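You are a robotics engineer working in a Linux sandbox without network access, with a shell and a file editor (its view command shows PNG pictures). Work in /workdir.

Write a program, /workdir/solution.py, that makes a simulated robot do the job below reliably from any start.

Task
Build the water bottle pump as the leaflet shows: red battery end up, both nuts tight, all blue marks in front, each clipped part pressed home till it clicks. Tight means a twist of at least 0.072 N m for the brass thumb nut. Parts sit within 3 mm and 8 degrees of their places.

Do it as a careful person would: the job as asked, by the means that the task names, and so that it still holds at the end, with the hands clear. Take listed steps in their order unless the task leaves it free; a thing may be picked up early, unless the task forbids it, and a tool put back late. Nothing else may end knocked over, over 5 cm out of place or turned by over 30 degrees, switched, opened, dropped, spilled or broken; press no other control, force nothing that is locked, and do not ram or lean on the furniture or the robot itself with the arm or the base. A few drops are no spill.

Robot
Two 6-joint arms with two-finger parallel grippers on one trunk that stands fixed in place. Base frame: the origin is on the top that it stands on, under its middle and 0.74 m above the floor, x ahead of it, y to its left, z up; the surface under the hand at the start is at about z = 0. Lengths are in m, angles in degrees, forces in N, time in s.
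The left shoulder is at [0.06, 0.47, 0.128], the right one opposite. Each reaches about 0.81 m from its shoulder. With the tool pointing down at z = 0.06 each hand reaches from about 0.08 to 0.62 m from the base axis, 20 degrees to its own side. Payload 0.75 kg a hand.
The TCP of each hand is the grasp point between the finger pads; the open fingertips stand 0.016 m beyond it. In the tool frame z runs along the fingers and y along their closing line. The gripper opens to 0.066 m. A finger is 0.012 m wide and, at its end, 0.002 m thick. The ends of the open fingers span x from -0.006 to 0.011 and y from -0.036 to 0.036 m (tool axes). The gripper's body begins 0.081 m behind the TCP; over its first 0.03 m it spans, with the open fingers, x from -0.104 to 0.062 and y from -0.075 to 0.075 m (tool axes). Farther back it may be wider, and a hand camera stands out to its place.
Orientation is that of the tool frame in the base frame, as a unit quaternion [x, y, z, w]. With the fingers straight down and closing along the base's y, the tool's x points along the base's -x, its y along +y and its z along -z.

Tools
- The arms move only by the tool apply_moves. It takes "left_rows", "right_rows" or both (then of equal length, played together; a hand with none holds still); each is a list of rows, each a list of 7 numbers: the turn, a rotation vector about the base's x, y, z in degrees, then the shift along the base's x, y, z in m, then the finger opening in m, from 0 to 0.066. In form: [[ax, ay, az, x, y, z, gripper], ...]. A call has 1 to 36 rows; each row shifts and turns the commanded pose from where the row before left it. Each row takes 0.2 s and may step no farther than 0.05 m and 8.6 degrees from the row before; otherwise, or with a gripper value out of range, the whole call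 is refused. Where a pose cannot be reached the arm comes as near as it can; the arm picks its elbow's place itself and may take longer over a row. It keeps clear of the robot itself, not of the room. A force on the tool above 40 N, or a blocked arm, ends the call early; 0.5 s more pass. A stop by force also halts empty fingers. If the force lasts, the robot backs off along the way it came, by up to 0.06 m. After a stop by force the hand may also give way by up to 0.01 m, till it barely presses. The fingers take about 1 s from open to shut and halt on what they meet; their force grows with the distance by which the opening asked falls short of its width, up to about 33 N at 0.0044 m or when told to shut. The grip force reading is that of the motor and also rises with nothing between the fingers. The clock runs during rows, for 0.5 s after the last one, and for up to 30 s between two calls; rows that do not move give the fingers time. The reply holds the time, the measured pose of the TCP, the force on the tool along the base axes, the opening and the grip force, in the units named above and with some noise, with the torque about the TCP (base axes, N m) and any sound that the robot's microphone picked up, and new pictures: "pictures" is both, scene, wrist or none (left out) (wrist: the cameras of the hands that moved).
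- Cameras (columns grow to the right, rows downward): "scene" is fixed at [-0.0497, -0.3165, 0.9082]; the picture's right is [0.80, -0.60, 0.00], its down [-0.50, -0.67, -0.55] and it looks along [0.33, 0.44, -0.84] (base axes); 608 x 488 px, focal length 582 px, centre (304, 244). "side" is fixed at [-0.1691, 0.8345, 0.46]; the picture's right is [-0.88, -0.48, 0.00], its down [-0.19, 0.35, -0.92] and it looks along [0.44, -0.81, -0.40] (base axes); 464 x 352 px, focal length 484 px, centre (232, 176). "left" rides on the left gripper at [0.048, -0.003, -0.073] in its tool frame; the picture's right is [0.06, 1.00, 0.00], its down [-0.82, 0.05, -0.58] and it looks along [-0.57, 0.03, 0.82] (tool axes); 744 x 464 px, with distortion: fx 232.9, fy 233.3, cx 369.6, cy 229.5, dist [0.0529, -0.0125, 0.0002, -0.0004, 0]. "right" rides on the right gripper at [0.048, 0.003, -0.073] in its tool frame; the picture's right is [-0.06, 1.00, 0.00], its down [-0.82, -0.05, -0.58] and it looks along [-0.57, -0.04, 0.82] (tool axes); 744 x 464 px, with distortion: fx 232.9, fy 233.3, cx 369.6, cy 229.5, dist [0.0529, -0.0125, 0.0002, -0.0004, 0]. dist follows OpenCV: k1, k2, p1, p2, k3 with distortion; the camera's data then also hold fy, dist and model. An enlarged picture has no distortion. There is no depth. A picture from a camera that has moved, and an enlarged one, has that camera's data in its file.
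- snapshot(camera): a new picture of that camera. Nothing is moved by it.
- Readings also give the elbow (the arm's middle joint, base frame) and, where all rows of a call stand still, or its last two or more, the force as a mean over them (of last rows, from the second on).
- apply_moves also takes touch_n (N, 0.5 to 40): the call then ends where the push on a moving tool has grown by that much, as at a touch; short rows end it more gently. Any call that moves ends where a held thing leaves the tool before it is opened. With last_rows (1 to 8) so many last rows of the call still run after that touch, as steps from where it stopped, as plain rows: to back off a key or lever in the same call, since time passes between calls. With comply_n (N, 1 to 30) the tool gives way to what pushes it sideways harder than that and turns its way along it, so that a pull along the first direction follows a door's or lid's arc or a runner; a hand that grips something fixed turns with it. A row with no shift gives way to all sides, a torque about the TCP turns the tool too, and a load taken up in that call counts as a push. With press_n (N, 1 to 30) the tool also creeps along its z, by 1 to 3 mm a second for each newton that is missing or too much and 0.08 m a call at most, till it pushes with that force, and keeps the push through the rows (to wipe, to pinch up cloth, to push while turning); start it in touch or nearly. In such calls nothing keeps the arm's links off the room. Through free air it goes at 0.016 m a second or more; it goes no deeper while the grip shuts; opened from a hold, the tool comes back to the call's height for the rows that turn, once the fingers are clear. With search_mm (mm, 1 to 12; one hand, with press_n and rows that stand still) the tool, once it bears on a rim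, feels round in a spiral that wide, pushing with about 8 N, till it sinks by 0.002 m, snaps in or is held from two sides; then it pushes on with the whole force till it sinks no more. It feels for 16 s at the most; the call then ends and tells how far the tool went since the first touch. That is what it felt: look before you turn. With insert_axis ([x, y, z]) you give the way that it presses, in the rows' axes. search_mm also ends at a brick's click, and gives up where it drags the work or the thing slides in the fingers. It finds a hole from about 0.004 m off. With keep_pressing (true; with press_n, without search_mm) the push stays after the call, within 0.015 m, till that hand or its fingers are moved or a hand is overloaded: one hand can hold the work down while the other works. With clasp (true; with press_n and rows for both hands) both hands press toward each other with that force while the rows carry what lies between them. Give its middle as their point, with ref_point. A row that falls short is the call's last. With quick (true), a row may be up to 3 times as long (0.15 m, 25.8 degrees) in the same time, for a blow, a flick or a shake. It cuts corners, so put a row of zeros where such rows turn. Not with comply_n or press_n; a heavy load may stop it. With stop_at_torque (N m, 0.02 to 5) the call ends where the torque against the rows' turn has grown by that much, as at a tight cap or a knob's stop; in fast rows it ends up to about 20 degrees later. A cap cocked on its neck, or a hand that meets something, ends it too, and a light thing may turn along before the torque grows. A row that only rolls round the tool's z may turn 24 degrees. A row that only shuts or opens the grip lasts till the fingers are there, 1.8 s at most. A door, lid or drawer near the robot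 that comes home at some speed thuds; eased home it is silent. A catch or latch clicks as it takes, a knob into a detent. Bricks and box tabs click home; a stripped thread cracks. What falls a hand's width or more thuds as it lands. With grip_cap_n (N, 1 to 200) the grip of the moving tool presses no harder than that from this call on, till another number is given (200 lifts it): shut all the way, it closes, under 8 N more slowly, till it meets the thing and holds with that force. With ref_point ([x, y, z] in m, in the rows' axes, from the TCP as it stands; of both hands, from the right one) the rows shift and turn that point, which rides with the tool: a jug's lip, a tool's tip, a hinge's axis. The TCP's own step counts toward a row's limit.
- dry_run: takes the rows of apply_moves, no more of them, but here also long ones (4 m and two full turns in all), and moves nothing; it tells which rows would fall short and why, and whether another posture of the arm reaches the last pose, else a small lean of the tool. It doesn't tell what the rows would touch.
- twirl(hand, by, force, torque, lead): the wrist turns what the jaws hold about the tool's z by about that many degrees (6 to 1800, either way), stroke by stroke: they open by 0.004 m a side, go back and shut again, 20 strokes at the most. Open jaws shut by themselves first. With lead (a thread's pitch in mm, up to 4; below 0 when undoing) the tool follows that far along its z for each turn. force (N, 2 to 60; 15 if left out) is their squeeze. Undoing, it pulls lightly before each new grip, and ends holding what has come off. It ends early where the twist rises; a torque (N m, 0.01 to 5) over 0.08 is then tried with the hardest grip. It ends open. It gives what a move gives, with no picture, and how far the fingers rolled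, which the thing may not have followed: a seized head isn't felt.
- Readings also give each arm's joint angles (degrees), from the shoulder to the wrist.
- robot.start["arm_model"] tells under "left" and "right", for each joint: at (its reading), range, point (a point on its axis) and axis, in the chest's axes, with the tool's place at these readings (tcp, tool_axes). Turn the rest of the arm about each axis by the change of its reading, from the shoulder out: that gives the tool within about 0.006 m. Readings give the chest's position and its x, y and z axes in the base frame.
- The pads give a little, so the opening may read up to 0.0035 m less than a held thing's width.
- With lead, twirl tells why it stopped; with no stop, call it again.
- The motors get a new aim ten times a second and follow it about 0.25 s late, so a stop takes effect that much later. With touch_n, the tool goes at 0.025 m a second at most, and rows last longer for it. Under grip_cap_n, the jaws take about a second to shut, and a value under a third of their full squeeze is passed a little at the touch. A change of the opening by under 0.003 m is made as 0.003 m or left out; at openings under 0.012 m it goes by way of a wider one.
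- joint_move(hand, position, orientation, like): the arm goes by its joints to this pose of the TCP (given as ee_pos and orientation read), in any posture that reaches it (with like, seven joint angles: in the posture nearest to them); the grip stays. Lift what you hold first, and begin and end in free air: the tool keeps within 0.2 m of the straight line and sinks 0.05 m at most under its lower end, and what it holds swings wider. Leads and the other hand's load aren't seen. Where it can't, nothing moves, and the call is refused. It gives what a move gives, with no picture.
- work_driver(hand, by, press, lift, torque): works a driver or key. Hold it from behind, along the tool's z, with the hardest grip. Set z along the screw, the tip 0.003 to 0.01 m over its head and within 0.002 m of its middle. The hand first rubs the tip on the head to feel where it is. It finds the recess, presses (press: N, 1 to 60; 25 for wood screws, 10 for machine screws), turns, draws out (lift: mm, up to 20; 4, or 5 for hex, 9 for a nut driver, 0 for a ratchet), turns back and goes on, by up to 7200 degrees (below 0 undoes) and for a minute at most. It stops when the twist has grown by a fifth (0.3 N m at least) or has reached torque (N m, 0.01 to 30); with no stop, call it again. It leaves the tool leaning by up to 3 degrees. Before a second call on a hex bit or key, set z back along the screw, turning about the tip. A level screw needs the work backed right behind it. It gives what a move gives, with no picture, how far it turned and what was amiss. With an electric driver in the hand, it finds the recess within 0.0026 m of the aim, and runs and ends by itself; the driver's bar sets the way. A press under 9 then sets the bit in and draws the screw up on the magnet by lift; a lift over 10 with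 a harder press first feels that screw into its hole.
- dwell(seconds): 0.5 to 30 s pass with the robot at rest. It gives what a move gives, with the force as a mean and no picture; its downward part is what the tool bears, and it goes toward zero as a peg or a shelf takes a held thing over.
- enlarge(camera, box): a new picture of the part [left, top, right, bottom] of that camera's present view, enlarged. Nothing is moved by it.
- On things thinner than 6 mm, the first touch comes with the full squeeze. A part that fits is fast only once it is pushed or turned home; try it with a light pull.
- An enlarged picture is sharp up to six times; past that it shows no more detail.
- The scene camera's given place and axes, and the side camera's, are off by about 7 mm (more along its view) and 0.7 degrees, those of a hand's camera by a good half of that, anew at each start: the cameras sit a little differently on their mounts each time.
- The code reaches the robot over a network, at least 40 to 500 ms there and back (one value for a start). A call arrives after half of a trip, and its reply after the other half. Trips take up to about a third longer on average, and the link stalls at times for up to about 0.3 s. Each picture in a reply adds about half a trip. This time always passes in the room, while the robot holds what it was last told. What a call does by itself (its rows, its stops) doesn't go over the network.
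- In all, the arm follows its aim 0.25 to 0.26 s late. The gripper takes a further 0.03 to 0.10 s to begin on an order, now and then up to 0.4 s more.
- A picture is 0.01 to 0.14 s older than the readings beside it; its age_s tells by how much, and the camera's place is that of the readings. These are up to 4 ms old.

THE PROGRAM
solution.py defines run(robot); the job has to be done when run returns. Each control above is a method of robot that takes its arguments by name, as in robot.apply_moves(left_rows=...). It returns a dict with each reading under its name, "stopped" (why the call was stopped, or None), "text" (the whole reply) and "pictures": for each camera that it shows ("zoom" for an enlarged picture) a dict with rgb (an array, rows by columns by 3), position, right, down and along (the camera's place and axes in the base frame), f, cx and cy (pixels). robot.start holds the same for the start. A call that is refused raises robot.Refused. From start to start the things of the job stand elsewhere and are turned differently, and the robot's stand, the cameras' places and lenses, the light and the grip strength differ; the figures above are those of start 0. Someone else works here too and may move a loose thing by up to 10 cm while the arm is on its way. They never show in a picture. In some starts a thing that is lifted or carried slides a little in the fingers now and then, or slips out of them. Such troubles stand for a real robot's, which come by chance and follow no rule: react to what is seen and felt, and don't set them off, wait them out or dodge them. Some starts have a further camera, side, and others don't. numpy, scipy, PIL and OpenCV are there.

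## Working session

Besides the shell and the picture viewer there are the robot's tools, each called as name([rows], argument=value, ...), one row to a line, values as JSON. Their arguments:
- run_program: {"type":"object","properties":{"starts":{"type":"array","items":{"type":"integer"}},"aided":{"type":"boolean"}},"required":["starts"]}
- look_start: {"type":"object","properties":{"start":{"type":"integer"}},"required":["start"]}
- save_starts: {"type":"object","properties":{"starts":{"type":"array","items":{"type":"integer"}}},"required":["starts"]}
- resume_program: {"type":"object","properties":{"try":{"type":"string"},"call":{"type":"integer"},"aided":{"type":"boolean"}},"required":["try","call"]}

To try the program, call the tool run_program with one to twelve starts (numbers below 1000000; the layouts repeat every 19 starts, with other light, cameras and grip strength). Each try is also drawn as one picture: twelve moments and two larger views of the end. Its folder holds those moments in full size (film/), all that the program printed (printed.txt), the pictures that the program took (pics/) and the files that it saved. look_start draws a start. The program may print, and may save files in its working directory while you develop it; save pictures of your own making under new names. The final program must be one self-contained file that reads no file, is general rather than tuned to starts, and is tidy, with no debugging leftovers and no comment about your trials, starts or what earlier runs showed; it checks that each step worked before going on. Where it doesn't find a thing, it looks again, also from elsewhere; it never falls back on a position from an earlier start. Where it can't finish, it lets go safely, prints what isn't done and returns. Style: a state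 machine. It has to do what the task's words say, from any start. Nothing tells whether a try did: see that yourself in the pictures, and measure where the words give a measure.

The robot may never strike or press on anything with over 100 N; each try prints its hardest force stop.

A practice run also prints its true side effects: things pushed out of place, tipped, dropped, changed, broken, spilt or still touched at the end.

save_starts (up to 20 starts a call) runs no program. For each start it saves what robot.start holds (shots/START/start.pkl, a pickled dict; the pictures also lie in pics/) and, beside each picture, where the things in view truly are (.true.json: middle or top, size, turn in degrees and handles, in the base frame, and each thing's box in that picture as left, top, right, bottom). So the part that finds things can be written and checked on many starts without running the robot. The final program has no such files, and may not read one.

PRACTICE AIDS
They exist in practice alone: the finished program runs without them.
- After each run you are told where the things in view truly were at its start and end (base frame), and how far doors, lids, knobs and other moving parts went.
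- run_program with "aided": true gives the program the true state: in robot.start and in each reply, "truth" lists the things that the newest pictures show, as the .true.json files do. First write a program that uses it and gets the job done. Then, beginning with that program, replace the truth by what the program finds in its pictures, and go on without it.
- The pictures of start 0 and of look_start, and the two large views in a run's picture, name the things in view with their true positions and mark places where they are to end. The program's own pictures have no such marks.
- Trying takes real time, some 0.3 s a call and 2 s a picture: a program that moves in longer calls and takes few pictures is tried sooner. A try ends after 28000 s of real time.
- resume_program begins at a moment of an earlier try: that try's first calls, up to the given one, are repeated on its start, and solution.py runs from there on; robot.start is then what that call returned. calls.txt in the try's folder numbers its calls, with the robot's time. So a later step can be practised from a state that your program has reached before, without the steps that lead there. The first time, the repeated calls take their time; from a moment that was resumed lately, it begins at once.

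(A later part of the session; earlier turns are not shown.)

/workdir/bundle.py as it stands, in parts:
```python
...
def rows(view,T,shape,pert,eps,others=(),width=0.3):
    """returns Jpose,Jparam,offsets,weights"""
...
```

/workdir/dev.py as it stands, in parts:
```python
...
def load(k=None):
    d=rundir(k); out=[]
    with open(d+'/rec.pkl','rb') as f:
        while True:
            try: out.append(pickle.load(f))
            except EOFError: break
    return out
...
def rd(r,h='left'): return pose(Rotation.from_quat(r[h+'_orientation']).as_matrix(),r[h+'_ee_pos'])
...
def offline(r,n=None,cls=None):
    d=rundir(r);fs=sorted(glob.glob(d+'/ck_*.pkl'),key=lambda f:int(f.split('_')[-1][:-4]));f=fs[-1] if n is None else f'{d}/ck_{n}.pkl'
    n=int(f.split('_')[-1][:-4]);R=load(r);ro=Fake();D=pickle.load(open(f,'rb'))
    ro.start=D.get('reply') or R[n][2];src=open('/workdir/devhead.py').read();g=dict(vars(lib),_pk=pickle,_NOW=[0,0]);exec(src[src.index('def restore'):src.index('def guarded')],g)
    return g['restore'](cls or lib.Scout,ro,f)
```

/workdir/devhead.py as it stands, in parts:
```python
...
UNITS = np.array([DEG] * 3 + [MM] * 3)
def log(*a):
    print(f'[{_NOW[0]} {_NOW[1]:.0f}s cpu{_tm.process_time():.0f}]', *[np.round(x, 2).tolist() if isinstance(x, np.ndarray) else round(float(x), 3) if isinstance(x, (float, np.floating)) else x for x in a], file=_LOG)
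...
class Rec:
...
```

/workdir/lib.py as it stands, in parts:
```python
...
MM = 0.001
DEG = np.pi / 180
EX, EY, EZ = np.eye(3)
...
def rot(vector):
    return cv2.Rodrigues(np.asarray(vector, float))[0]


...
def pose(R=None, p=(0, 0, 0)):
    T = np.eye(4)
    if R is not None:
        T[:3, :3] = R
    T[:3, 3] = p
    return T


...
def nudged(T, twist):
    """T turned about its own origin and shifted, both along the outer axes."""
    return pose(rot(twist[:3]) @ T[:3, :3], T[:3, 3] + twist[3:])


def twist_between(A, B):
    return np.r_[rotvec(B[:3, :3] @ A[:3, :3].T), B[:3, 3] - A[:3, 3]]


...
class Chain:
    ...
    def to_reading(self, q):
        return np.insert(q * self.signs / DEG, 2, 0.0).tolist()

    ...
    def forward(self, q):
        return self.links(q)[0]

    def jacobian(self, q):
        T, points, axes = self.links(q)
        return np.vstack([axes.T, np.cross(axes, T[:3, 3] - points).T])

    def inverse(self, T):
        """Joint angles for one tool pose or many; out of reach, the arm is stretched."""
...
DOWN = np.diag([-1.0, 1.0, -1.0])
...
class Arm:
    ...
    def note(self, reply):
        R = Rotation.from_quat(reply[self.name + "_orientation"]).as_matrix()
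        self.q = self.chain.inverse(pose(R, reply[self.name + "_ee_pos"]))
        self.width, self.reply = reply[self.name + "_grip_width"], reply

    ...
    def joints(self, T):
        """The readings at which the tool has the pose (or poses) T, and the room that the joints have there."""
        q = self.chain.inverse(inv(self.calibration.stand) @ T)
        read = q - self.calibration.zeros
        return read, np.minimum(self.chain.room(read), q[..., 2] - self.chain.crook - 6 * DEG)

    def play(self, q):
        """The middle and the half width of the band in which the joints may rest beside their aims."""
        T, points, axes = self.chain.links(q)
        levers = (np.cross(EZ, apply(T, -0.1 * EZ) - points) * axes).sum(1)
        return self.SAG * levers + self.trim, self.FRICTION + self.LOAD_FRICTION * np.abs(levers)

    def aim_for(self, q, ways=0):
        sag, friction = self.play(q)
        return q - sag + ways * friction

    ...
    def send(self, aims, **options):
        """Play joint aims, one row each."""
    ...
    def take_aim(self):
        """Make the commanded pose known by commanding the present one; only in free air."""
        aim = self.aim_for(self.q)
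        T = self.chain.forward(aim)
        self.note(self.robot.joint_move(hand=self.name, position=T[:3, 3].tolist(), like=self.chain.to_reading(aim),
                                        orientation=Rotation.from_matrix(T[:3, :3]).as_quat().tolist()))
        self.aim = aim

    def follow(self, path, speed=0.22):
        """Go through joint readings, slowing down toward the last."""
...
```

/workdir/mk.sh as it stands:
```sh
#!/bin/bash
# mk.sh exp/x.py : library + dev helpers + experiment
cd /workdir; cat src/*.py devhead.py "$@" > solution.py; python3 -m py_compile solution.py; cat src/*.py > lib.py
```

View /workdir/start0/pics/000_scene.png

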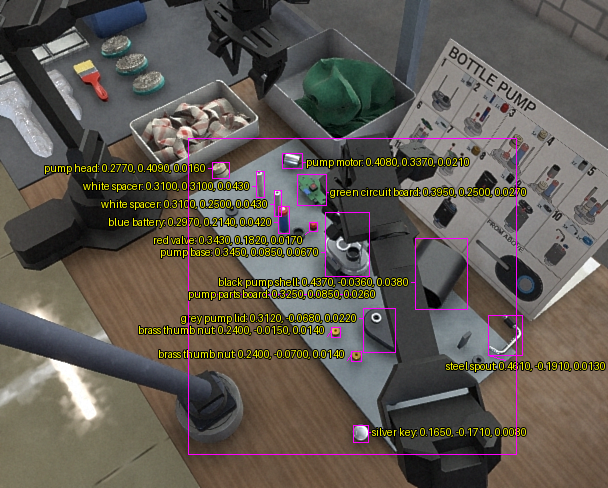

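```bash
cd /workdir && export OMP_NUM_THREADS=1 OPENBLAS_NUM_THREADS=1 && cat > t10.py <<'EOF'
from dev import *
R=load('16');c=offline('16',122,lib.Handler);a=c.arms[0];ch=a.chain
# follow commanded pose
T=None;rows=[]
for i,(n,kw,r) in enumerate(R):
    k=i+107
    if k==122: T=ch.forward(a.aim);continue
    if n=='joint_move' and kw['hand']=='left': T=pose(Rotation.from_quat(kw['orientation']).as_matrix(),kw['position']);continue
    if n=='apply_moves' and 'left_rows' in kw and T is not None:
        if len(kw)>1 or r['stopped']: T=None;continue
        for row in kw['left_rows']: T=nudged(T,np.r_[np.array(row[:3])*DEG,row[3:6]])
        q=ch.inverse(rd(r));qc=ch.inverse(T);W=np.r_[r['left_ft_torque'],r['left_contact_force']]
        tau=ch.jacobian(q).T@W;sag,fr=a.play(q)
        rows.append((k,q-qc,tau,sag-a.trim,fr,W))
        if k in list(range(127,133))+list(range(160,165))+list(range(195,200))+list(range(296,300)): print(k,'dq',(q-qc-sag+a.trim)/DEG,'fr',fr[1:3]/DEG,'tau',tau,'F',W[3:],'d',(rd(r)[:3,3]-T[:3,3])/MM)
    if n=='twirl': T=None
D=np.array([x[1] for x in rows]);Tq=np.array([x[2] for x in rows]);S=np.array([x[3] for x in rows])
for j in range(6):
    A=np.c_[D[:,j],S[:,j],np.ones(len(D))];w=np.linalg.lstsq(A,Tq[:,j],rcond=None)[0];print(j,w,'res',np.std(A@w-Tq[:,j]),'sd',Tq[:,j].std())
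print(R[20][2]['text'], R[20][2]['left_orientation'],R[20][2]['left_ft_torque'])
for n,kw,r in R:
    if n=='twirl': print([l for l in r['text'].splitlines() if not l.startswith(('right','chest'))])
EOF
python3 t10.py
```

```text
127 dq [ 0.   -0.11 -0.8   0.34  0.26 -0.37] fr [0.71 0.51] tau [-0.3  -1.01 -1.36 -0.06 -0.53 -0.01] F [ 1.2 -2.7  2. ] d [ 0.37  1.41 -7.78]
128 dq [ 0.03 -0.38 -0.59  0.26  0.07 -0.15] fr [0.71 0.51] tau [ 0.15 -0.43 -0.73  0.07 -0.34 -0.02] F [ 1.3 -1.3  0.8] d [ 0.17  1.63 -6.61]
129 dq [ 0.06 -0.58 -0.71  0.28  0.28 -0.13] fr [0.71 0.5 ] tau [-0.01 -0.84 -0.69 -0.   -0.11 -0.01] F [ 0.4 -0.6  1.8] d [ 0.4   1.79 -4.33]
130 dq [-0.01 -0.83 -0.5   0.32  0.09 -0.23] fr [0.71 0.5 ] tau [ 0.19 -0.82 -0.77  0.07 -0.18 -0.02] F [ 0.9 -0.6  1.7] d [-0.15  1.73 -3.29]
131 dq [ 0.05 -0.95 -0.61  0.24  0.08 -0.13] fr [0.71 0.5 ] tau [ 0.27 -2.1  -1.44  0.18 -0.11  0.04] F [ 0.9 -0.1  4.5] d [ 0.51  1.31 -1.73]
132 dq [ 0.04 -0.83  0.1   0.32  0.2  -0.18] fr [0.71 0.5 ] tau [ 0.16 -0.47  1.51  0.04  1.34 -0.02] F [-3.8  5.6  1.8] d [-1.83  4.77 -6.36]
160 dq [ 0.19 -0.68  0.37  0.1   0.04  0.43] fr [0.74 0.52] tau [-0.08  1.28  2.45 -0.01  1.38  0.03] F [-4.2  5.8 -2.7] d [ -0.89   4.81 -10.01]
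161 dq [ 0.12 -0.51  0.13  0.2   0.24  0.34] fr [0.74 0.52] tau [0.04 1.05 2.25 0.08 1.4  0.01] F [-3.8  5.6 -2. ] d [ -0.99   4.41 -10.29]
162 dq [ 0.14  0.16 -1.1   0.15  0.44  0.37] fr [0.74 0.52] tau [-0.27 -0.39 -0.96 -0.1  -0.57  0.01] F [ 1.4 -2.9  0.9] d [ 1.47  0.87 -9.6 ]
163 dq [ 0.14 -0.07 -0.9   0.05  0.34  0.38] fr [0.74 0.52] tau [-0.3  -0.61 -1.   -0.14 -0.49  0.01] F [ 1.1 -2.6  1.3] d [ 0.94  1.16 -8.66]
164 dq [ 0.08 -0.68 -1.22  0.05  0.68  0.32] fr [0.74 0.52] tau [-0.04 -5.17 -3.68 -0.02 -0.35  0.02] F [ 1.5 -2.2 10.8] d [ 0.61  0.69 -1.73]
195 dq [ 0.11 -0.78 -0.7   0.09  0.25  0.12] fr [0.71 0.51] tau [ 0.32 -1.07 -0.98  0.16 -0.21  0.04] F [ 1.4 -0.6  2.3] d [ 0.37  1.45 -2.81]
196 dq [ 0.13 -0.67 -0.7   0.09  0.13  0.14] fr [0.71 0.51] tau [-0.3  -1.12 -0.89 -0.1  -0.13  0.05] F [ 0.1 -1.   2.4] d [ 0.68  1.33 -3.73]
197 dq [ 0.06 -0.71 -0.66  0.09  0.14  0.07] fr [0.71 0.5 ] tau [-0.06 -0.68 -0.48 -0.07 -0.02  0.01] F [ 0.1 -0.3  1.5] d [ 0.13  1.18 -3.55]
198 dq [ 0.13 -0.79 -0.51  0.09  0.08  0.14] fr [0.71 0.5 ] tau [-0.38 -1.14 -0.55 -0.16  0.14  0.01] F [-0.9 -0.1  2.6] d [ 0.32  1.9  -3.61]
199 dq [ 0.11 -0.95 -1.04  0.08  0.77  0.22] fr [0.71 0.5 ] tau [-0.   -5.64 -3.29  0.05  0.21  0.09] F [ 0.   0.3 12.4] d [0.39 1.43 0.34]
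296 dq [ 0.26  0.74 -0.33 -0.11  0.13  0.2 ] fr [0.77 0.51] tau [ 0.27 -0.58 -2.4   0.16 -2.18 -0.01] F [ 6.6 -9.   2.6] d [  2.26   0.03 -19.54]
297 dq [ 0.3   0.91 -0.5  -0.11  0.13  0.24] fr [0.77 0.52] tau [-0.06 -0.3  -2.06  0.07 -1.94 -0.01] F [ 5.5 -8.5  1.9] d [  2.77  -0.16 -20.13]
298 dq [ 0.31  1.04 -0.96 -0.11  0.46  0.26] fr [0.77 0.52] tau [-0.32 -0.61 -2.34 -0.03 -2.05  0.07] F [ 5.4 -9.   2.4] d [  2.86  -0.19 -18.99]
299 dq [ 0.06 -1.46 -1.13 -0.09 -0.07  0.47] fr [0.76 0.53] tau [-0.23 -5.61 -3.9  -0.04 -0.63  0.06] F [ 1.2 -2.4 11.2] d [ 0.85 -0.97  4.42]
0 [ 6.03  0.   -0.03] res 0.3312933128833723 sd 0.33201871359787594
1 [  46.08 -131.09    1.2 ] res 0.9343426616937298 sd 1.035431958940605
2 [  86.33 -250.6     1.72] res 0.9491225623033771 sd 1.2083858334915691
3 [  4.69 -12.84   0.03] res 0.1361374222161921 sd 0.13736713870031303
4 [  24.6  -194.2    -0.37] res 0.7885539842842165 sd 0.7988585146381361
5 [4.9 0.  0. ] res 0.03895496841410181 sd 0.04651897318085918
time_s: 245.9
left_ee_pos: [0.344, 0.0895, 0.0868]
left_orientation: [0.701, 0.713, 0.005, 0.02]
left_contact_force: [1.2, -2.7, 2.0]
left_ft_torque: [0.08, -0.01, 0.01]
left_grip_width: 0.0139
left_grip_force: 33.4
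left_joint angles: [53.7, 25.0, 0.0, 82.2, -1.0, 70.7, -35.1]
left_elbow: [0.1671, 0.325, 0.3752]
right_ee_pos: [0.2994, -0.4647, 0.2517]
right_orientation: [0.01, 1.0, 0.017, -0.002]
right_contact_force: [1.8, 0.7, 1.9]
right_ft_torque: [0.03, 0.02, -0.04]
right_grip_width: 0.066
right_grip_force: 0.0
right_joint angles: [-0.3, -22.4, 0.0, 107.9, 1.9, 94.6, 0.9]
right_elbow: [0.001, -0.4699, 0.4282]
left joints allow a turn about the tool's z of: [140.0, -210.0]
chest position: [-0.0001, 0.0001, 0.1279]
chest axes: [[1.0, 0.0, 0.0], [0.0, 1.0, 0.0], [0.0, 0.0, 1.0]] [0.701, 0.713, 0.005, 0.02] [0.08, -0.01, 0.01]
['time_s: 726.6', 'left_ee_pos: [0.3512, 0.1119, 0.1388]', 'left_orientation: [0.997, 0.078, 0.013, 0.021]', 'left_contact_force: [0.1, 0.5, 0.5]', 'left_mean force: [0.13, 0.49, 1.22]', 'left_ft_torque: [-0.05, -0.04, 0.04]', 'left_grip_width: 0.0657', 'left_grip_force: 0.0', 'left_joint angles: [50.8, 19.5, 0.0, 80.6, 0.1, 77.1, -120.3]', 'left_elbow: [0.159, 0.349, 0.391]', 'fingers rolled: 143.0', 'strokes: 5', 'stopped: the twist at the wrist rose to the torque asked for']
['time_s: 854.4', 'left_ee_pos: [0.3481, 0.0453, 0.1455]', 'left_orientation: [0.474, 0.88, -0.005, 0.021]', 'left_contact_force: [0.1, -1.4, 0.5]', 'left_mean force: [1.09, -1.78, 1.03]', 'left_ft_torque: [-0.03, -0.07, -0.03]', 'left_grip_width: 0.0', 'left_grip_force: 0.1', 'left_joint angles: [56.1, 30.9, 0.0, 61.0, -0.7, 85.8, -0.5]', 'left_elbow: [0.1739, 0.2999, 0.3549]', 'fingers rolled: 8.0', 'strokes: 1', 'stopped: the grip shut on nothing']
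['time_s: 856.4', 'left_ee_pos: [0.3481, 0.0453, 0.1455]', 'left_orientation: [0.474, 0.88, -0.005, 0.021]', 'left_contact_force: [1.0, -1.3, 0.6]', 'left_mean force: [1.26, -1.82, 0.86]', 'left_ft_torque: [-0.04, -0.06, 0.0]', 'left_grip_width: 0.0', 'left_grip_force: 0.0', 'left_joint angles: [56.1, 30.9, 0.0, 61.0, -0.7, 85.8, -0.5]', 'left_elbow: [0.1739, 0.2999, 0.3549]', 'fingers rolled: 0.0', 'strokes: 0', 'stopped: the jaws are shut, and hold nothing']
['time_s: 858.5', 'left_ee_pos: [0.3481, 0.0453, 0.1455]', 'left_orientation: [0.474, 0.88, -0.005, 0.021]', 'left_contact_force: [1.0, -2.2, 1.9]', 'left_mean force: [1.26, -1.72, 0.79]', 'left_ft_torque: [-0.03, -0.03, 0.02]', 'left_grip_width: 0.0', 'left_grip_force: 0.1', 'left_joint angles: [56.1, 30.9, 0.0, 61.0, -0.7, 85.8, -0.5]', 'left_elbow: [0.1739, 0.2999, 0.3549]', 'fingers rolled: 0.0', 'strokes: 0', 'stopped: the jaws are shut, and hold nothing']
['time_s: 860.5', 'left_ee_pos: [0.3481, 0.0453, 0.1455]', 'left_orientation: [0.474, 0.88, -0.005, 0.021]', 'left_contact_force: [1.3, -2.5, 2.2]', 'left_mean force: [1.44, -1.82, 0.89]', 'left_ft_torque: [-0.07, 0.0, 0.0]', 'left_grip_width: 0.0', 'left_grip_force: 0.0', 'left_joint angles: [56.1, 30.9, 0.0, 61.0, -0.7, 85.8, -0.5]', 'left_elbow: [0.1739, 0.2999, 0.3549]', 'fingers rolled: 0.0', 'strokes: 0', 'stopped: the jaws are shut, and hold nothing']
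```

```bash
cd /workdir && export OMP_NUM_THREADS=1 OPENBLAS_NUM_THREADS=1 && cat > t10.py <<'EOF'
from dev import *
R=load('16');c=offline('16',122,lib.Handler);a=c.arms[0];ch=a.chain
T=None;q0=None
for i,(n,kw,r) in enumerate(R):
    k=i+107
    if k==122: T=ch.forward(a.aim);continue
    if n=='joint_move' and kw['hand']=='left': T=pose(Rotation.from_quat(kw['orientation']).as_matrix(),kw['position']);kw={'left_rows':[]};n='apply_moves'
    if n=='apply_moves' and 'left_rows' in kw and T is not None:
        if len(kw)>1 or r['stopped']: T=None;continue
        for row in kw['left_rows']: T=nudged(T,np.r_[np.array(row[:3])*DEG,row[3:6]])
        q=ch.inverse(rd(r));qc=ch.inverse(T);W=np.r_[r['left_ft_torque'],r['left_contact_force']]
        sag,fr=a.play(q)
        if 270<k<300: print(k,len(kw['left_rows']),'moved',((q-q0)/DEG)[[1,2,4]],'dq',((q-qc-sag+a.trim)/DEG)[[1,2,4]],'F',W[3:],'d',(rd(r)[:3,3]-T[:3,3])/MM,[l for l in r['text'].splitlines() if not l.startswith(('left','right','chest','time'))])
        q0=q
    if n=='twirl': T=None
EOF
python3 t10.py; grep -n approach runs/016_start3/log.txt | sed -n 36,50p | cut -c1-120; ls exp
```

```text
271 0 moved [ 1.08  2.35 -1.14] dq [-0.15  0.07 -0.09] F [-1.3  1.8 -0.9] d [ -0.85   3.55 -11.11] []
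272 10 moved [  5.89 -16.43  23.72] dq [-0.47  0.48 -0.2 ] F [-3.2  2.3 -1.8] d [ -2.45   1.3  -10.87] []
274 18 moved [-21.79  30.41 -31.1 ] dq [ 0.02 -0.28 -0.21] F [ 1.1 -2.6  0.5] d [  1.06   1.58 -10.32] []
276 12 moved [ 16.59 -14.06  36.28] dq [-0.34  0.32 -0.3 ] F [-4.3  2.1 -1.5] d [-2.6   0.5  -7.45] []
278 15 moved [-30.46  38.23 -32.71] dq [ 0.25 -0.41  0.03] F [ 1.2 -1.9 -0.2] d [ 0.55  2.68 -6.18] []
280 9 moved [ 4.01 -2.12 -6.91] dq [-0.68 -0.3  -0.12] F [ 0.3 -1.3  1.7] d [-1.92 -0.25 -1.8 ] []
281 3 moved [ 0.64  0.87 -1.4 ] dq [-0.72 -0.35  0.08] F [0.3 0.1 2.4] d [-0.76  2.29 -1.28] []
283 3 moved [ 1.02  0.96 -1.97] dq [-0.6  -0.42  0.04] F [ 1.3 -0.4  2.3] d [-0.33  1.99 -1.5 ] []
284 3 moved [ 0.46  0.86 -1.36] dq [-0.68 -0.25 -0.09] F [0.2 0.5 2.5] d [-0.83  2.23 -1.84] []
285 2 moved [ 0.64  0.29 -0.93] dq [-0.57 -0.45  0.01] F [0.9 0.6 1.5] d [-0.31  1.55 -1.48] []
286 2 moved [ 0.26  0.41 -0.67] dq [-0.68 -0.47  0.14] F [0.2 0.1 2.1] d [-0.54  1.61 -0.79] []
287 1 moved [ 0.04  0.04 -0.08] dq [-0.63 -0.43  0.06] F [-0.3 -1.2  1.5] d [-0.54  1.61 -1.19] []
288 4 moved [-0.8 -3.3  5.7] dq [ 0.42  0.54 -0.39] F [ 0.8  0.7 -2.7] d [ -4.22   4.32 -11.57] []
290 14 moved [ 39.39 -79.54  40.54] dq [ 0.32  0.58 -0.34] F [ 5.7 -9.6  3.7] d [  1.48  -0.04 -20.29] []
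291 2 moved [-0.38  1.62 -1.46] dq [ 0.39  0.22 -0.29] F [ 5.7 -8.6  3.2] d [  2.8    0.32 -19.14] []
294 2 moved [ 0.01  0.19 -0.43] dq [ 0.35 -0.22 -0.03] F [ 4.9 -8.   3. ] d [  3.77   0.97 -16.48] []
295 3 moved [-0.05  1.43 -1.15] dq [ 0.57 -0.   -0.25] F [ 5.5 -7.9  3. ] d [  2.72  -0.13 -19.68] []
296 2 moved [-0.01  0.49 -0.25] dq [ 0.74 -0.33  0.13] F [ 6.6 -9.   2.6] d [  2.26   0.03 -19.54] []
297 2 moved [-0.12  1.2  -1.08] dq [ 0.91 -0.5   0.13] F [ 5.5 -8.5  1.9] d [  2.77  -0.16 -20.13] []
298 2 moved [ 0.04  0.68 -0.72] dq [ 1.04 -0.96  0.46] F [ 5.4 -9.   2.4] d [  2.86  -0.19 -18.99] []
299 6 moved [-2.93  5.33 -5.57] dq [-1.46 -1.13 -0.07] F [ 1.2 -2.4 11.2] d [ 0.85 -0.97  4.42] []
97:[224 387s cpu11]   approach 28.4 [1.5, 1.97, -0.11] [0.13, -0.11, 0.42]
98:[225 388s cpu11]   approach 17.4 [-1.67, -0.82, -0.82] [-0.24, 0.1, 0.35]
101:[229 389s cpu11]   approach 13.4 [-1.77, -0.35, -0.64] [0.05, 0.39, -0.53]
102:[230 390s cpu11]   approach 10.4 [-1.09, -0.46, 0.6] [0.24, 0.49, -0.3]
103:[231 391s cpu11]   approach 7.4 [0.76, -1.08, 2.12] [0.13, 0.35, 0.02]
115:[247 435s cpu13]   approach 24.0 [0.2, -0.0, 1.49] [0.18, -0.25, 0.63]
117:[249 436s cpu13]   approach 15.0 [-0.17, -1.49, -0.45] [-0.15, -0.14, 0.04]
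118:[250 437s cpu13]   approach 9.0 [0.05, -0.91, 0.14] [-0.15, -0.15, 0.06]
119:[251 439s cpu13]   approach 4.0 [-0.73, 0.28, -0.27] [-0.15, -0.15, 0.07]
120:[252 440s cpu13]   approach 0.0 [-0.12, -0.32, -0.58] [-0.14, -0.16, 0.08]
125:[257 449s cpu14]   approach 89.0 [2.16, 0.59, 1.02] [-0.58, -0.64, 0.03]
128:[260 450s cpu14]   approach 85.0 [-0.48, 0.41, -3.01] [-0.11, -0.36, 0.1]
129:[261 451s cpu14]   approach 82.0 [-0.57, 0.58, 1.22] [0.13, -0.11, 0.09]
130:[262 452s cpu14]   approach 79.0 [-0.07, -0.42, 2.42] [0.13, -0.11, 0.09]
145:[281 503s cpu16]   approach 24.0 [0.5, 1.23, 0.7] [0.11, -0.31, 0.5]
calib.py
go.py
grip.py
ins.py
quant.py
s2.py
settle.py
survey.py
sysid.py
```

```bash
cd /workdir && ls -la v | head -60; ls runs/001*/pics | head -30; python3 - <<'EOF'
import json
d=json.load(open('/workdir/shots/1/pics/000_scene.true.json')) if __import__('os').path.exists('/workdir/shots/1/pics/000_scene.true.json') else None
print(str(d)[:1500])
EOF
```

```text
total 284516
drwxr-xr-x  2 agent agent      4096 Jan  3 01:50 .
drwxr-xr-x 10 agent agent      4096 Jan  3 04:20 ..
-rw-r--r--  1 agent agent   2182322 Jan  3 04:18 a.png
-rw-r--r--  1 agent agent 223258713 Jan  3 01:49 all.pkl
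-rw-r--r--  1 agent agent   1627828 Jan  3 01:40 b.png
-rw-r--r--  1 agent agent    996672 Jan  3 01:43 battery.pkl
-rw-r--r--  1 agent agent     15656 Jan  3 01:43 battery_fits.pkl
-rw-r--r--  1 agent agent   2950136 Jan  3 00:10 c.png
-rw-r--r--  1 agent agent    870774 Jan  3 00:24 cal.pkl
-rw-r--r--  1 agent agent   1151712 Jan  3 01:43 circuit.pkl
-rw-r--r--  1 agent agent     15702 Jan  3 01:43 circuit_fits.pkl
-rw-r--r--  1 agent agent  35079084 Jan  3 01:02 grip.pkl
-rw-r--r--  1 agent agent     36755 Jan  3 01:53 groups.pkl
-rw-r--r--  1 agent agent   1566674 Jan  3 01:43 head.pkl
-rw-r--r--  1 agent agent     15629 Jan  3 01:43 head_fits.pkl
-rw-r--r--  1 agent agent   1705754 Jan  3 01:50 key.pkl
-rw-r--r--  1 agent agent     14614 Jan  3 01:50 key_fits.pkl
-rw-r--r--  1 agent agent   1572374 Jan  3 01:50 lid.pkl
-rw-r--r--  1 agent agent     14568 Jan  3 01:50 lid_fits.pkl
-rw-r--r--  1 agent agent   1525634 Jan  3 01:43 motor.pkl
-rw-r--r--  1 agent agent     15643 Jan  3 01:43 motor_fits.pkl
-rw-r--r--  1 agent agent   1546154 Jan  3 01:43 nut.pkl
-rw-r--r--  1 agent agent     18238 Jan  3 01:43 nut_fits.pkl
-rw-r--r--  1 agent agent      1329 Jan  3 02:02 o1
-rw-r--r--  1 agent agent      1332 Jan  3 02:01 o2
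-rw-r--r--  1 agent agent   1604294 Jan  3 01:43 ring.pkl
-rw-r--r--  1 agent agent     15112 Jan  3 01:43 ring_fits.pkl
-rw-r--r--  1 agent agent     62373 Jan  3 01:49 rows.pkl
-rw-r--r--  1 agent agent   2817000 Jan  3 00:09 sc0.png
-rw-r--r--  1 agent agent   2562007 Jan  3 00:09 sc1.png
-rw-r--r--  1 agent agent   2873295 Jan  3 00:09 sc2.png
-rw-r--r--  1 agent agent   1583774 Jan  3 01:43 shell.pkl
-rw-r--r--  1 agent agent     15680 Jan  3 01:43 shell_fits.pkl
-rw-r--r--  1 agent agent    821111 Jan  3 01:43 spacer.pkl
-rw-r--r--  1 agent agent     18229 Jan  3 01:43 spacer_fits.pkl
-rw-r--r--  1 agent agent   1273692 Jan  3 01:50 spout.pkl
-rw-r--r--  1 agent agent     15698 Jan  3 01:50 spout_fits.pkl
-rw-r--r--  1 agent agent   1409354 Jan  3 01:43 valve.pkl
-rw-r--r--  1 agent agent     15084 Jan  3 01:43 valve_fits.pkl
{'time_s': 0.0, 'things': [{'name': 'red valve', 'centre': [0.258, 0.033, 0.017], 'size': [0.015, 0.015, 0.016], 'yaw': 173.0, 'tilt': 0, 'foot_top_z': [0.009, 0.025], 'box': [287, 246, 296, 257]}, {'name': 'blue battery', 'centre': [0.3, 0.205, 0.042], 'size': [0.018, 0.018, 0.065], 'yaw': 109.0, 'tilt': 0, 'foot_top_z': [0.009, 0.074], 'box': [321, 295, 334, 337]}, {'name': 'white spacer', 'centre': [0.31, 0.25, 0.043], 'size': [0.012, 0.012, 0.067], 'yaw': -90.0, 'tilt': 0, 'foot_top_z': [0.009, 0.076], 'box': [335, 318, 345, 360]}, {'name': 'white spacer', 'centre': [0.31, 0.31, 0.043], 'size': [0.012, 0.012, 0.067], 'yaw': -90.0, 'tilt': 0, 'foot_top_z': [0.009, 0.076], 'box': [361, 349, 373, 392]}, {'name': 'green circuit board', 'centre': [0.395, 0.25, 0.027], 'size': [0.08, 0.04, 0.011], 'yaw': -90.0, 'tilt': 0, 'foot_top_z': [0.021, 0.032], 'box': [261, 353, 307, 404]}, {'name': 'blue lamp ring', 'centre': [0.354, -0.236, 0.009], 'size':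 [0.032, 0.03, 0.008], 'yaw': 103.0, 'tilt': 20, 'foot_top_z': [-0.001, 0.019], 'box': [166, 189, 184, 199]}, {'name': 'pump head', 'centre': [0.203, 0.235, 0.02], 'size': [0.026, 0.026, 0.022], 'yaw': -34.0, 'tilt': 0, 'foot_top_z': [0.009, 0.031], 'box': [387, 302, 406, 326]}, {'name': 'pump motor', 'centre': [0.422, 0.345, 0.021], 'size': [0.024, 0.024, 0.039], 'yaw': -33.0, 'tilt': 90, 'foot_top_z': [0.009, 0.033], 'box': [287, 428, 323, 461]}, {'name': 'brass thumb nut', 'centre': [0.269, -0.051, 0.014], 'size': [0.015, 0.015, 0.ls: cannot access 'runs/001*/pics': No such file or directory
```

```bash
cd /workdir && export OMP_NUM_THREADS=1 OPENBLAS_NUM_THREADS=1 && python3 - <<'EOF'
from dev import *
R=load('16')
for n,kw,r in R:
    if 'heard' in r['text']: print(n,[ (k,r[k]) for k in r if not k.startswith(('left','right','chest','text','pictures'))])
print([ (k) for n,kw,r in R[1:8] if n=='enlarge' for k in r][:8], [r['text'] for n,kw,r in R if n=='enlarge'][0])
s=pickle.load(open('shots/1/start.pkl','rb'));print(s['arm_model']['left']['range'])
EOF
cat t7.py; tail -25 runs/016_start3/log.txt | cut -c1-200 | grep -v twirl
```

```text
apply_moves [('stopped', None), ('time_s', 345.2), ('heard', 'snap')]
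['stopped', 'text', '4.87 times; it has an f, cx and cy of its own', 'pictures', 'stopped', 'text', '4.84 times; it has an f, cx and cy of its own', 'pictures'] 4.87 times; it has an f, cx and cy of its own
[[-175.0, 175.0], [-104.0, 70.0], [0.0, 0.0], [2.0, 178.0], [-175.0, 175.0], [-105.0, 126.0], [-175.0, 175.0]]
from dev import *
import lib,time
for r in sys.argv[2:]:
    c=offline(r);print('==',r)
    lib.trace=lambda *a:o.extend([a[2],round(a[3],1),*a[4:]])
    for a in c.arms: a.q=c.home(a)
    for p in c.parts:
        t=time.process_time();o=[]
        if sys.argv[1]=='all' or p.name in sys.argv[1]:
            try: Planner(c,p,c.frame@p.seat).plan()
            except Trouble as e: o.append('NO WAY')
            print(p.name,round(time.process_time()-t,1),*o)
        p.T=c.frame@p.seat
[389 771s cpu25] gripped 13.5 14.5 32.9
[391 772s cpu25] hold nut 0.693 78 [0.25, 0.55, -0.02, 0.14, 0.13, -0.31] 13.5
[391 772s cpu25] CHECKPOINT held nut
[391 772s cpu25] plan nut 22 1.076 held l(34,5 t0@79 x@180 p0 c0 o3.0)
[393 782s cpu26]   approach 20.5 [0.67, 0.01, 0.14] [-0.16, -0.15, 0.42]
[394 782s cpu26] hold nut 0.661 73 [-0.11, -0.27, 0.0, 0.13, 0.01, -0.22] 12.5
[395 782s cpu26] pump 0.534 301 [0.01, 0.04, -1.25, 0.08, -0.83, -0.0]
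[396 783s cpu26]   approach 16.5 [-1.74, -0.28, 0.24] [-0.43, 0.35, 0.41]
[397 784s cpu26]   approach 13.5 [-0.65, 0.28, -1.46] [-0.44, 0.36, 0.31]
[398 785s cpu26]   approach 10.5 [0.62, 0.04, 1.5] [-0.56, 0.13, 0.19]
[399 786s cpu26]    lower 6.5 [1.25, -0.73, 10.88, -0.79, 0.02, 0.2] F [2.1, -2.5, -0.6] w 12.5
[400 803s cpu26]    > apply_moves {'press_n': 10, 'search_mm': 4, 'insert_axis': [0, 0, -1]} None ["left joints allow a turn about the tool's z of: [230.0, -120.0]", 'the left tool went since the firs
[400 803s cpu26]    search [1.93, 0.24, 8.7, -2.43, -0.88, -1.02] F [-3.7, 2.5, 7.6] w 12.5
[405 862s cpu26]    open [4.24, 0.35, 12.02, -1.07, -0.68, -56.18] F [2.1, -2.5, 0.2] w 21.1
[407 864s cpu26]    > joint_move {'hand': 'left'} None []
[411 868s cpu26] RESULT nut 0.0 [3.1, 5.75, -0.55, -2.23, 1.47, -2.56]
[411 868s cpu26] CHECKPOINT fitted nut
```

```bash
cd /workdir && cat exp/quant.py exp/settle.py exp/sysid.py | cut -c1-220; ls runs | head -22 | tr '\n' ' '
```

```text
def run(robot):
    robot=Rec(robot); s=robot.start
    def jm(h,T): robot.joint_move(hand=h,position=T[:3,3].tolist(),orientation=Rotation.from_matrix(T[:3,:3]).as_quat().tolist())
    jm('right',pose(DOWN,[.42,-.47,.2]));jm('left',pose(DOWN,[.345,.12,.22]))
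    rd=lambda r,h: pose(Rotation.from_quat(r[h+'_orientation']).as_matrix(),r[h+'_ee_pos'])
    U=np.array([1,1,1,MM,MM,MM])
    def series(l,r_,n,pre,rows=1):
        l,r_=np.array(l)*U,np.array(r_)*U
        r0=robot.apply_moves(left_rows=[[*(l*pre),.066]]*2+[[0]*6+[.066]]*3,right_rows=[[*(r_*pre),.066]]*2+[[0]*6+[.066]]*3)
        R=[robot.apply_moves(left_rows=[[*(l/rows),.066]]*rows,right_rows=[[*(r_/rows),.066]]*rows) for i in range(n)]
        for h,d in (('left',l),('right',r_)):
            log(h,d/U,rows);D=np.array([twist_between(rd(r0,h),rd(r,h))/([DEG]*3+[MM]*3) for r in R])
            for k in range(6):
                if np.abs(D[:,k]).max()>.15: log('  ',k,' '.join(f'{x:.1f}' for x in D[:,k]))
    series([0,0,.05,0,0,0],[0,0,0,0,0,-.15],40,40)
    series([0,0,0,.12,.09,0],[0,.05,0,0,0,0],40,40)
    series([0,0,.7,0,0,0],[0,0,0,1.3,0,0],16,4)
    series([0,0,1.3,0,0,0],[0,0,0,0,1.3,0],16,4)
def run(robot):
    robot=Rec(robot); rng=np.random.default_rng(0)
    L,R=Arm(robot,'left'),Arm(robot,'right')
    R.take_aim();L.take_aim()
    R.follow([R.joints(pose(DOWN,[.35,-.45,.22]))[0]])
    for A,P in ((L,(.345,.06,.15)),(R,(.36,-.42,.03))):
      E=[]
      for i in range(12):
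        T=pose(rot(EZ*rng.uniform(-1.6,1.6))@DOWN,P+rng.uniform(-.04,.04,3)*[0,1,0])
        A.follow([A.joints(shift(z=.04)@T)[0]]);e=[]
        B=rot(EZ*A.q[0])
        for left in (22,16,12,8,4,0):
            A.approach(np.zeros(3),T[:3,3],-EZ,[left*MM]);e.append(((A.T[:3,3]-T[:3,3])/MM-left*EZ)@B)
        E.append(e)
        if i<4: log(*np.round(e,1))
        A.slide(.04*EZ);A.follow([A.joints(shift(0,.06,.05)@T)[0]])
      log('mean',*np.mean(E,0).round(2));log('std',*np.std(E,0).round(2))
    log(robot.spent)
def run(robot):
    robot=Rec(robot); s=robot.start
    rng=np.random.default_rng(0)
    C={h:Chain(s['arm_model'][h],np.array(s['chest position'])) for h in ('left','right')}
    DOWN=np.diag([-1.,1,-1]);cmd={};out=[];sg={'left':1,'right':-1}
    home={'left':pose(rot(EZ*-.3)@DOWN,[.345,.12,.2]),'right':pose(rot(EZ*.3)@DOWN,[.40,-.42,.16])}
    def jm(h,T):
        robot.joint_move(hand=h,position=T[:3,3].tolist(),orientation=Rotation.from_matrix(T[:3,:3]).as_quat().tolist());cmd[h]=T
    def go(Q,tag,n=1,still=0,g=0.066):
        kw={};q0={h:C[h].inverse(cmd[h])[0] for h in Q}
        while True:
            for h in Q:
                P=[cmd[h]]+[C[h].forward(q0[h]+(Q[h]-q0[h])*i/n) for i in range(1,n+1)]
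                kw[h+'_rows']=[[*(t[:3]/DEG),*t[3:],g] for t in (twist_between(a,b) for a,b in zip(P,P[1:]))]+[[0]*6+[g]]*still
            if all(norm(r[:3])<8.5 and norm(r[3:6])<.049 for v in kw.values() for r in v): break
            n+=1
        for h in Q: cmd[h]=C[h].forward(Q[h])
        r=robot.apply_moves(**kw);r.pop('pictures');out.append((tag,q0,dict(Q),r))
        if r['stopped']: log(tag,r['stopped'])
        _pk.dump(out,open('out.pkl','wb'))
    jm('right',home['right']);jm('left',home['left'])
    H={h:C[h].inverse(home[h])[0] for h in C};Q=dict(H)
    d=np.array([1,1,-1,1,1,1])*DEG
    for n,still in ((1,0),(4,0),(4,3)):
      for i in range(8):
        go({h:H[h]-2.5*d for h in C},'back',1);go(H,f'app{n}{still}',n,still)
    for i in range(50):
        for h in C:
            while True:
                T=pose(rot(np.r_[rng.normal(size=2)*.4,0])@rot(EZ*rng.uniform(-3,3))@DOWN,[rng.uniform(.2,.42),sg[h]*rng.uniform(.14,.38),rng.uniform(.19,.3)])
                q,room=C[h].inverse(T);W=apply(T,[0,0,-.15])
                if room>.1 and np.abs(q-Q[h]).max()<1.3 and T[2,2]<-.7 and W[1]*sg[h]>.15 and W[0]<.45 and norm(T[:2,3]-C[h].shoulder[:2])>.22: break
            Q[h]=q
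        go(Q,'big',1,1)
        if i%5==0: go(Q,'still',1,2)
    h='right';go(H,'home')
    for x in (.5,.35):
        go({h:C[h].inverse(pose(DOWN,[x,-.47,.1]))[0]},'over',4,g=0.)
        for z in (.05,.04,.03,.025,.02,.015,.01,.005,0,-.005,-.01,-.015,-.02,-.01,0,.01,.02,.03,.06):
            go({h:C[h].inverse(pose(DOWN,[x,-.47,z]))[0]},'press',2,2,g=0.)
            if out[-1][3]['stopped']: jm(h,pose(DOWN,[x,-.47,.1]));break
002_start0 003_start1 003_start5 003_start9 004_start1 005_start1 005_start4 005_start5 006_start2 006_start3 007_start2 007_start24 007_start3 008_start2 008_start3 009_start3 010_start2 010_start3 011_start5 012_start0 012_start13 012_start6 
```

```bash
cd /workdir && cat > exp/jm.py <<'EOF'
@guarded
def run(robot):
    robot=Rec(robot)
    L,R=Arm(robot,'left'),Arm(robot,'right')
    R.take_aim();L.take_aim()
    R.follow([R.joints(pose(DOWN,[.35,-.45,.22]))[0]])
    def jm(A,aim):
        T=A.chain.forward(aim);A.aim=aim
        A.note(robot._r.joint_move(hand=A.name,position=T[:3,3].tolist(),like=A.chain.to_reading(aim),orientation=Rotation.from_matrix(T[:3,:3]).as_quat().tolist()))
    A=L
    for P in ([.25,-.04,.2],[.30,.08,.2]):
      q0=A.joints(pose(DOWN,P))[0];log('q0',q0/DEG)
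      d=np.array([.12,-.12,.25,.2,-.2,.2])*DEG
      for mode in ('jm','rows'):
        A.follow([q0-8*d]);A.send([A.aim_for(q0,np.sign(d))]);a0=A.aim;E=[];t0=A.reply['time_s']
        for i in range(1,21):
            jm(A,a0+i*d) if mode=='jm' else A.send([a0+i*d]*2)
            E.append((A.q-q0-i*d)/DEG)
        E=np.array(E);log(mode,(A.reply['time_s']-t0)/20,'mean',E.mean(0),'sd',E.std(0),'cart sd',((E*DEG)@A.chain.jacobian(q0)[3:].T@rot(EZ*q0[0])).std(0)/MM)
        for j in (1,2,4): log('   ',j,E[:,j])
EOF
./mk.sh exp/jm.py
```

```text
(no output)
```

run_program(starts=[3])

```text
start 3: the program ran to its end; ended at 85 s after 91 calls; force stops 0; side effects: none; picture: runs/017_start3/film.png
truly, at the start (base frame, m): red valve middle [0.394, 0.338, 0.017], turned -26.0 degrees; blue battery middle [0.328, 0.196, 0.042], turned 158.0 degrees; white spacer middle [0.31, 0.25, 0.043], turned -90.0 degrees; white spacer middle [0.31, 0.31, 0.043], turned -90.0 degrees; green circuit board middle [0.395, 0.25, 0.027], turned -90.0 degrees; blue lamp ring middle [0.146, -0.161, 0.004], turned 96.0 degrees; pump head middle [0.355, 0.365, 0.02], turned 75.0 degrees; pump motor middle [0.262, 0.137, 0.021], turned -40.0 degrees; brass thumb nut middle [0.24, -0.015, 0.014], turned -90.0 degrees; brass thumb nut middle [0.24, -0.07, 0.014], turned -90.0 degrees; black pump shell middle [0.415, -0.016, 0.038], turned 169.0 degrees; grey pump lid middle [0.304, -0.076, 0.022], turned 100.0 degrees; silver key middle [0.215, -0.138, 0.017], turned 42.0 degrees; steel spout middle [0.401, -0.114, 0.016], turned 142.0 degrees; green staff t-shirt middle [0.588, 0.398, 0.048], its own corners (two of the hem, then the upper outer ends) [[0.682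, 0.406, 0.008], [0.578, 0.378, 0.006], [0.668, 0.527, 0.016], [0.657, 0.338, 0.005]], the middle of its top edge [0.477, 0.43, 0.008], 12% lying open; tea towel middle [0.291, 0.532, 0.02], its own corners [[0.404, 0.457, 0.029], [0.404, 0.606, 0.005], [0.19, 0.606, 0.005], [0.182, 0.461, 0.024]], 25% lying open
truly, at the end (base frame, m): red valve middle [0.394, 0.338, 0.017], turned -26.0 degrees; blue battery middle [0.328, 0.196, 0.042], turned 158.0 degrees; white spacer middle [0.31, 0.25, 0.043], turned -90.0 degrees; white spacer middle [0.31, 0.31, 0.043], turned -90.0 degrees; green circuit board middle [0.395, 0.25, 0.027], turned -90.0 degrees; blue lamp ring middle [0.146, -0.161, 0.004], turned 96.0 degrees; pump head middle [0.355, 0.365, 0.02], turned 75.0 degrees; pump motor middle [0.262, 0.137, 0.021], turned -40.0 degrees; brass thumb nut middle [0.24, -0.015, 0.014], turned -90.0 degrees; brass thumb nut middle [0.24, -0.07, 0.014], turned -90.0 degrees; black pump shell middle [0.415, -0.016, 0.038], turned 169.0 degrees; grey pump lid middle [0.304, -0.076, 0.022], turned 100.0 degrees; silver key middle [0.215, -0.138, 0.017], turned 42.0 degrees; steel spout middle [0.401, -0.114, 0.016], turned 142.0 degrees; pump base middle [0.345, 0.085, 0.067], turned -90.0 degrees; pump parts board middle [0.325, 0.085, 0.026], turned -90.0 degrees
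```

```bash
cd /workdir && cat runs/017*/log.txt | cut -c1-200
```

```text
[1 1s cpu0]    > joint_move {'hand': 'right'} None []
[2 2s cpu0]    > joint_move {'hand': 'left'} None []
[3 3s cpu0] q0 [-69.56, 52.23, 11.23, 0.0, 116.54, -69.56]
[5 8s cpu1] jm 0.77 mean [0.03, -0.41, -0.81, 0.03, 0.64, -0.11] sd [0.06, 0.72, 1.89, 0.17, 1.09, 0.1] cart sd [1.27, 0.35, 4.47]
[5 8s cpu1]     1 [-0.91, -0.86, -2.57, -0.67, -0.45, -0.34, -0.23, -0.12, 0.02, 0.12, 0.26, 0.37, 0.2, 0.57, 0.13, -1.01, 0.15, -0.86, -0.62, -1.43]
[5 8s cpu1]     2 [-0.25, -0.5, 2.84, -1.0, -1.25, -1.5, -1.75, -2.0, -2.25, -2.5, -2.75, -3.0, -2.68, -3.5, -1.08, 1.2, -0.4, 2.01, 1.4, 2.82]
[5 8s cpu1]     4 [0.36, 0.51, -1.22, 0.9, 1.02, 1.23, 1.43, 1.51, 1.59, 1.73, 1.78, 1.83, 1.51, 1.78, 0.48, -0.49, 0.43, -1.18, -0.75, -1.59]
[27 45s cpu1] rows 0.98 mean [0.06, -2.08, 3.07, 0.0, -1.5, -0.03] sd [0.07, 1.19, 2.75, 0.13, 1.5, 0.09] cart sd [1.19, 0.51, 4.84]
[27 45s cpu1]     1 [-3.26, -3.55, -3.37, -3.17, -2.25, -3.47, -3.64, -3.19, -2.29, -1.93, -1.92, -1.93, -0.2, 0.59, -1.15, -1.35, -0.55, -1.02, -1.6, -2.46]
[27 45s cpu1]     2 [5.77, 7.11, 6.96, 4.09, 3.63, 5.07, 5.81, 4.32, 2.49, 4.12, 4.06, 1.78, -1.9, -3.5, 1.3, 0.5, 1.38, 0.07, 3.29, 5.09]
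[27 45s cpu1]     4 [-3.0, -3.79, -3.65, -1.94, -1.84, -2.47, -2.73, -2.0, -1.08, -2.27, -2.16, -0.8, 1.19, 2.06, -0.82, -0.01, -0.6, 0.37, -1.81, -2.69]
[27 45s cpu1] q0 [-58.39, 19.92, 68.15, 0.0, 91.92, -58.39]
[29 48s cpu1] jm 0.76 mean [0.06, 0.04, -0.15, -0.05, 0.04, -0.06] sd [0.04, 0.08, 0.13, 0.12, 0.14, 0.16] cart sd [0.23, 0.31, 0.34]
[29 48s cpu1]     1 [-0.0, 0.1, -0.04, 0.04, 0.05, 0.19, 0.15, 0.07, 0.06, 0.05, 0.01, -0.14, -0.08, 0.07, 0.15, 0.02, -0.01, -0.05, 0.01, 0.09]
[29 48s cpu1]     2 [-0.1, -0.33, 0.05, -0.08, -0.21, -0.34, -0.42, -0.25, -0.22, -0.18, -0.01, 0.01, -0.03, -0.22, -0.31, -0.05, -0.09, 0.07, -0.17, -0.18]
[29 48s cpu1]     4 [-0.11, 0.12, -0.13, -0.01, 0.15, 0.24, 0.3, 0.16, 0.08, 0.15, -0.15, -0.14, -0.22, 0.07, 0.15, 0.04, 0.0, -0.11, 0.06, 0.18]
[51 84s cpu1] rows 0.96 mean [0.03, 0.02, -0.3, -0.02, 0.14, -0.09] sd [0.09, 0.1, 0.15, 0.11, 0.16, 0.19] cart sd [0.54, 0.69, 0.56]
[51 84s cpu1]     1 [-0.04, 0.0, 0.1, -0.14, -0.03, 0.01, 0.09, 0.15, 0.21, -0.08, 0.02, -0.02, 0.03, -0.03, -0.13, -0.01, -0.03, 0.04, 0.12, 0.24]
[51 84s cpu1]     2 [-0.25, -0.18, -0.37, 0.11, -0.19, -0.36, -0.41, -0.55, -0.48, -0.09, -0.26, -0.16, -0.26, -0.33, -0.31, -0.37, -0.26, -0.48, -0.32, -0.46]
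[51 84s cpu1]     4 [0.34, 0.23, 0.43, -0.3, -0.05, 0.18, 0.2, 0.07, 0.04, -0.06, 0.1, 0.1, 0.09, 0.22, 0.24, 0.2, 0.11, 0.34, 0.17, 0.17]
```

```bash
cd /workdir && cat > exp/jm.py <<'EOF'
@guarded
def run(robot):
    robot=Rec(robot)
    A=Arm(robot,'right');A.take_aim()
    A.follow([A.joints(pose(DOWN,[.35,-.45,.22]))[0]])
    def jm(A,aim):
        T=A.chain.forward(aim);A.aim=aim
        A.note(robot._r.joint_move(hand=A.name,position=T[:3,3].tolist(),like=A.chain.to_reading(aim),orientation=Rotation.from_matrix(T[:3,:3]).as_quat().tolist()))
    for r in (.46,.51,.545):
      Q=A.joints(np.array([pose(DOWN,[.06+r,-.47,.15-.0015*i]) for i in range(-5,21)]))[0];log('q0',Q[5]/DEG)
      Q[:,[0,3,5]]+=np.arange(26)[:,None]*np.array([-.1,.15,.15])*DEG
      Q[:,1]+=np.arange(26)*.12*DEG*(r<.5)
      for mode in ('jm','rows','row1','jm','rows','row1'):
        A.follow([Q[0]]);ways=np.sign(Q[-1]-Q[0]);A.send([A.aim_for(Q[5],ways)]*2);E=[];t0=A.reply['time_s']
        for q in Q[6:]:
            a=A.aim_for(q,ways)
            jm(A,a) if mode=='jm' else A.send([a]*(2 if mode=='rows' else 1))
            E.append(twist_between(A.chain.forward(q),A.T)/UNITS)
        E=np.array(E);log(mode,(A.reply['time_s']-t0)/20,'mean',E.mean(0),'sd',E.std(0),'dsd',np.diff(E,axis=0).std(0)[3:])
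EOF
./mk.sh exp/jm.py
```

```text
(no output)
```

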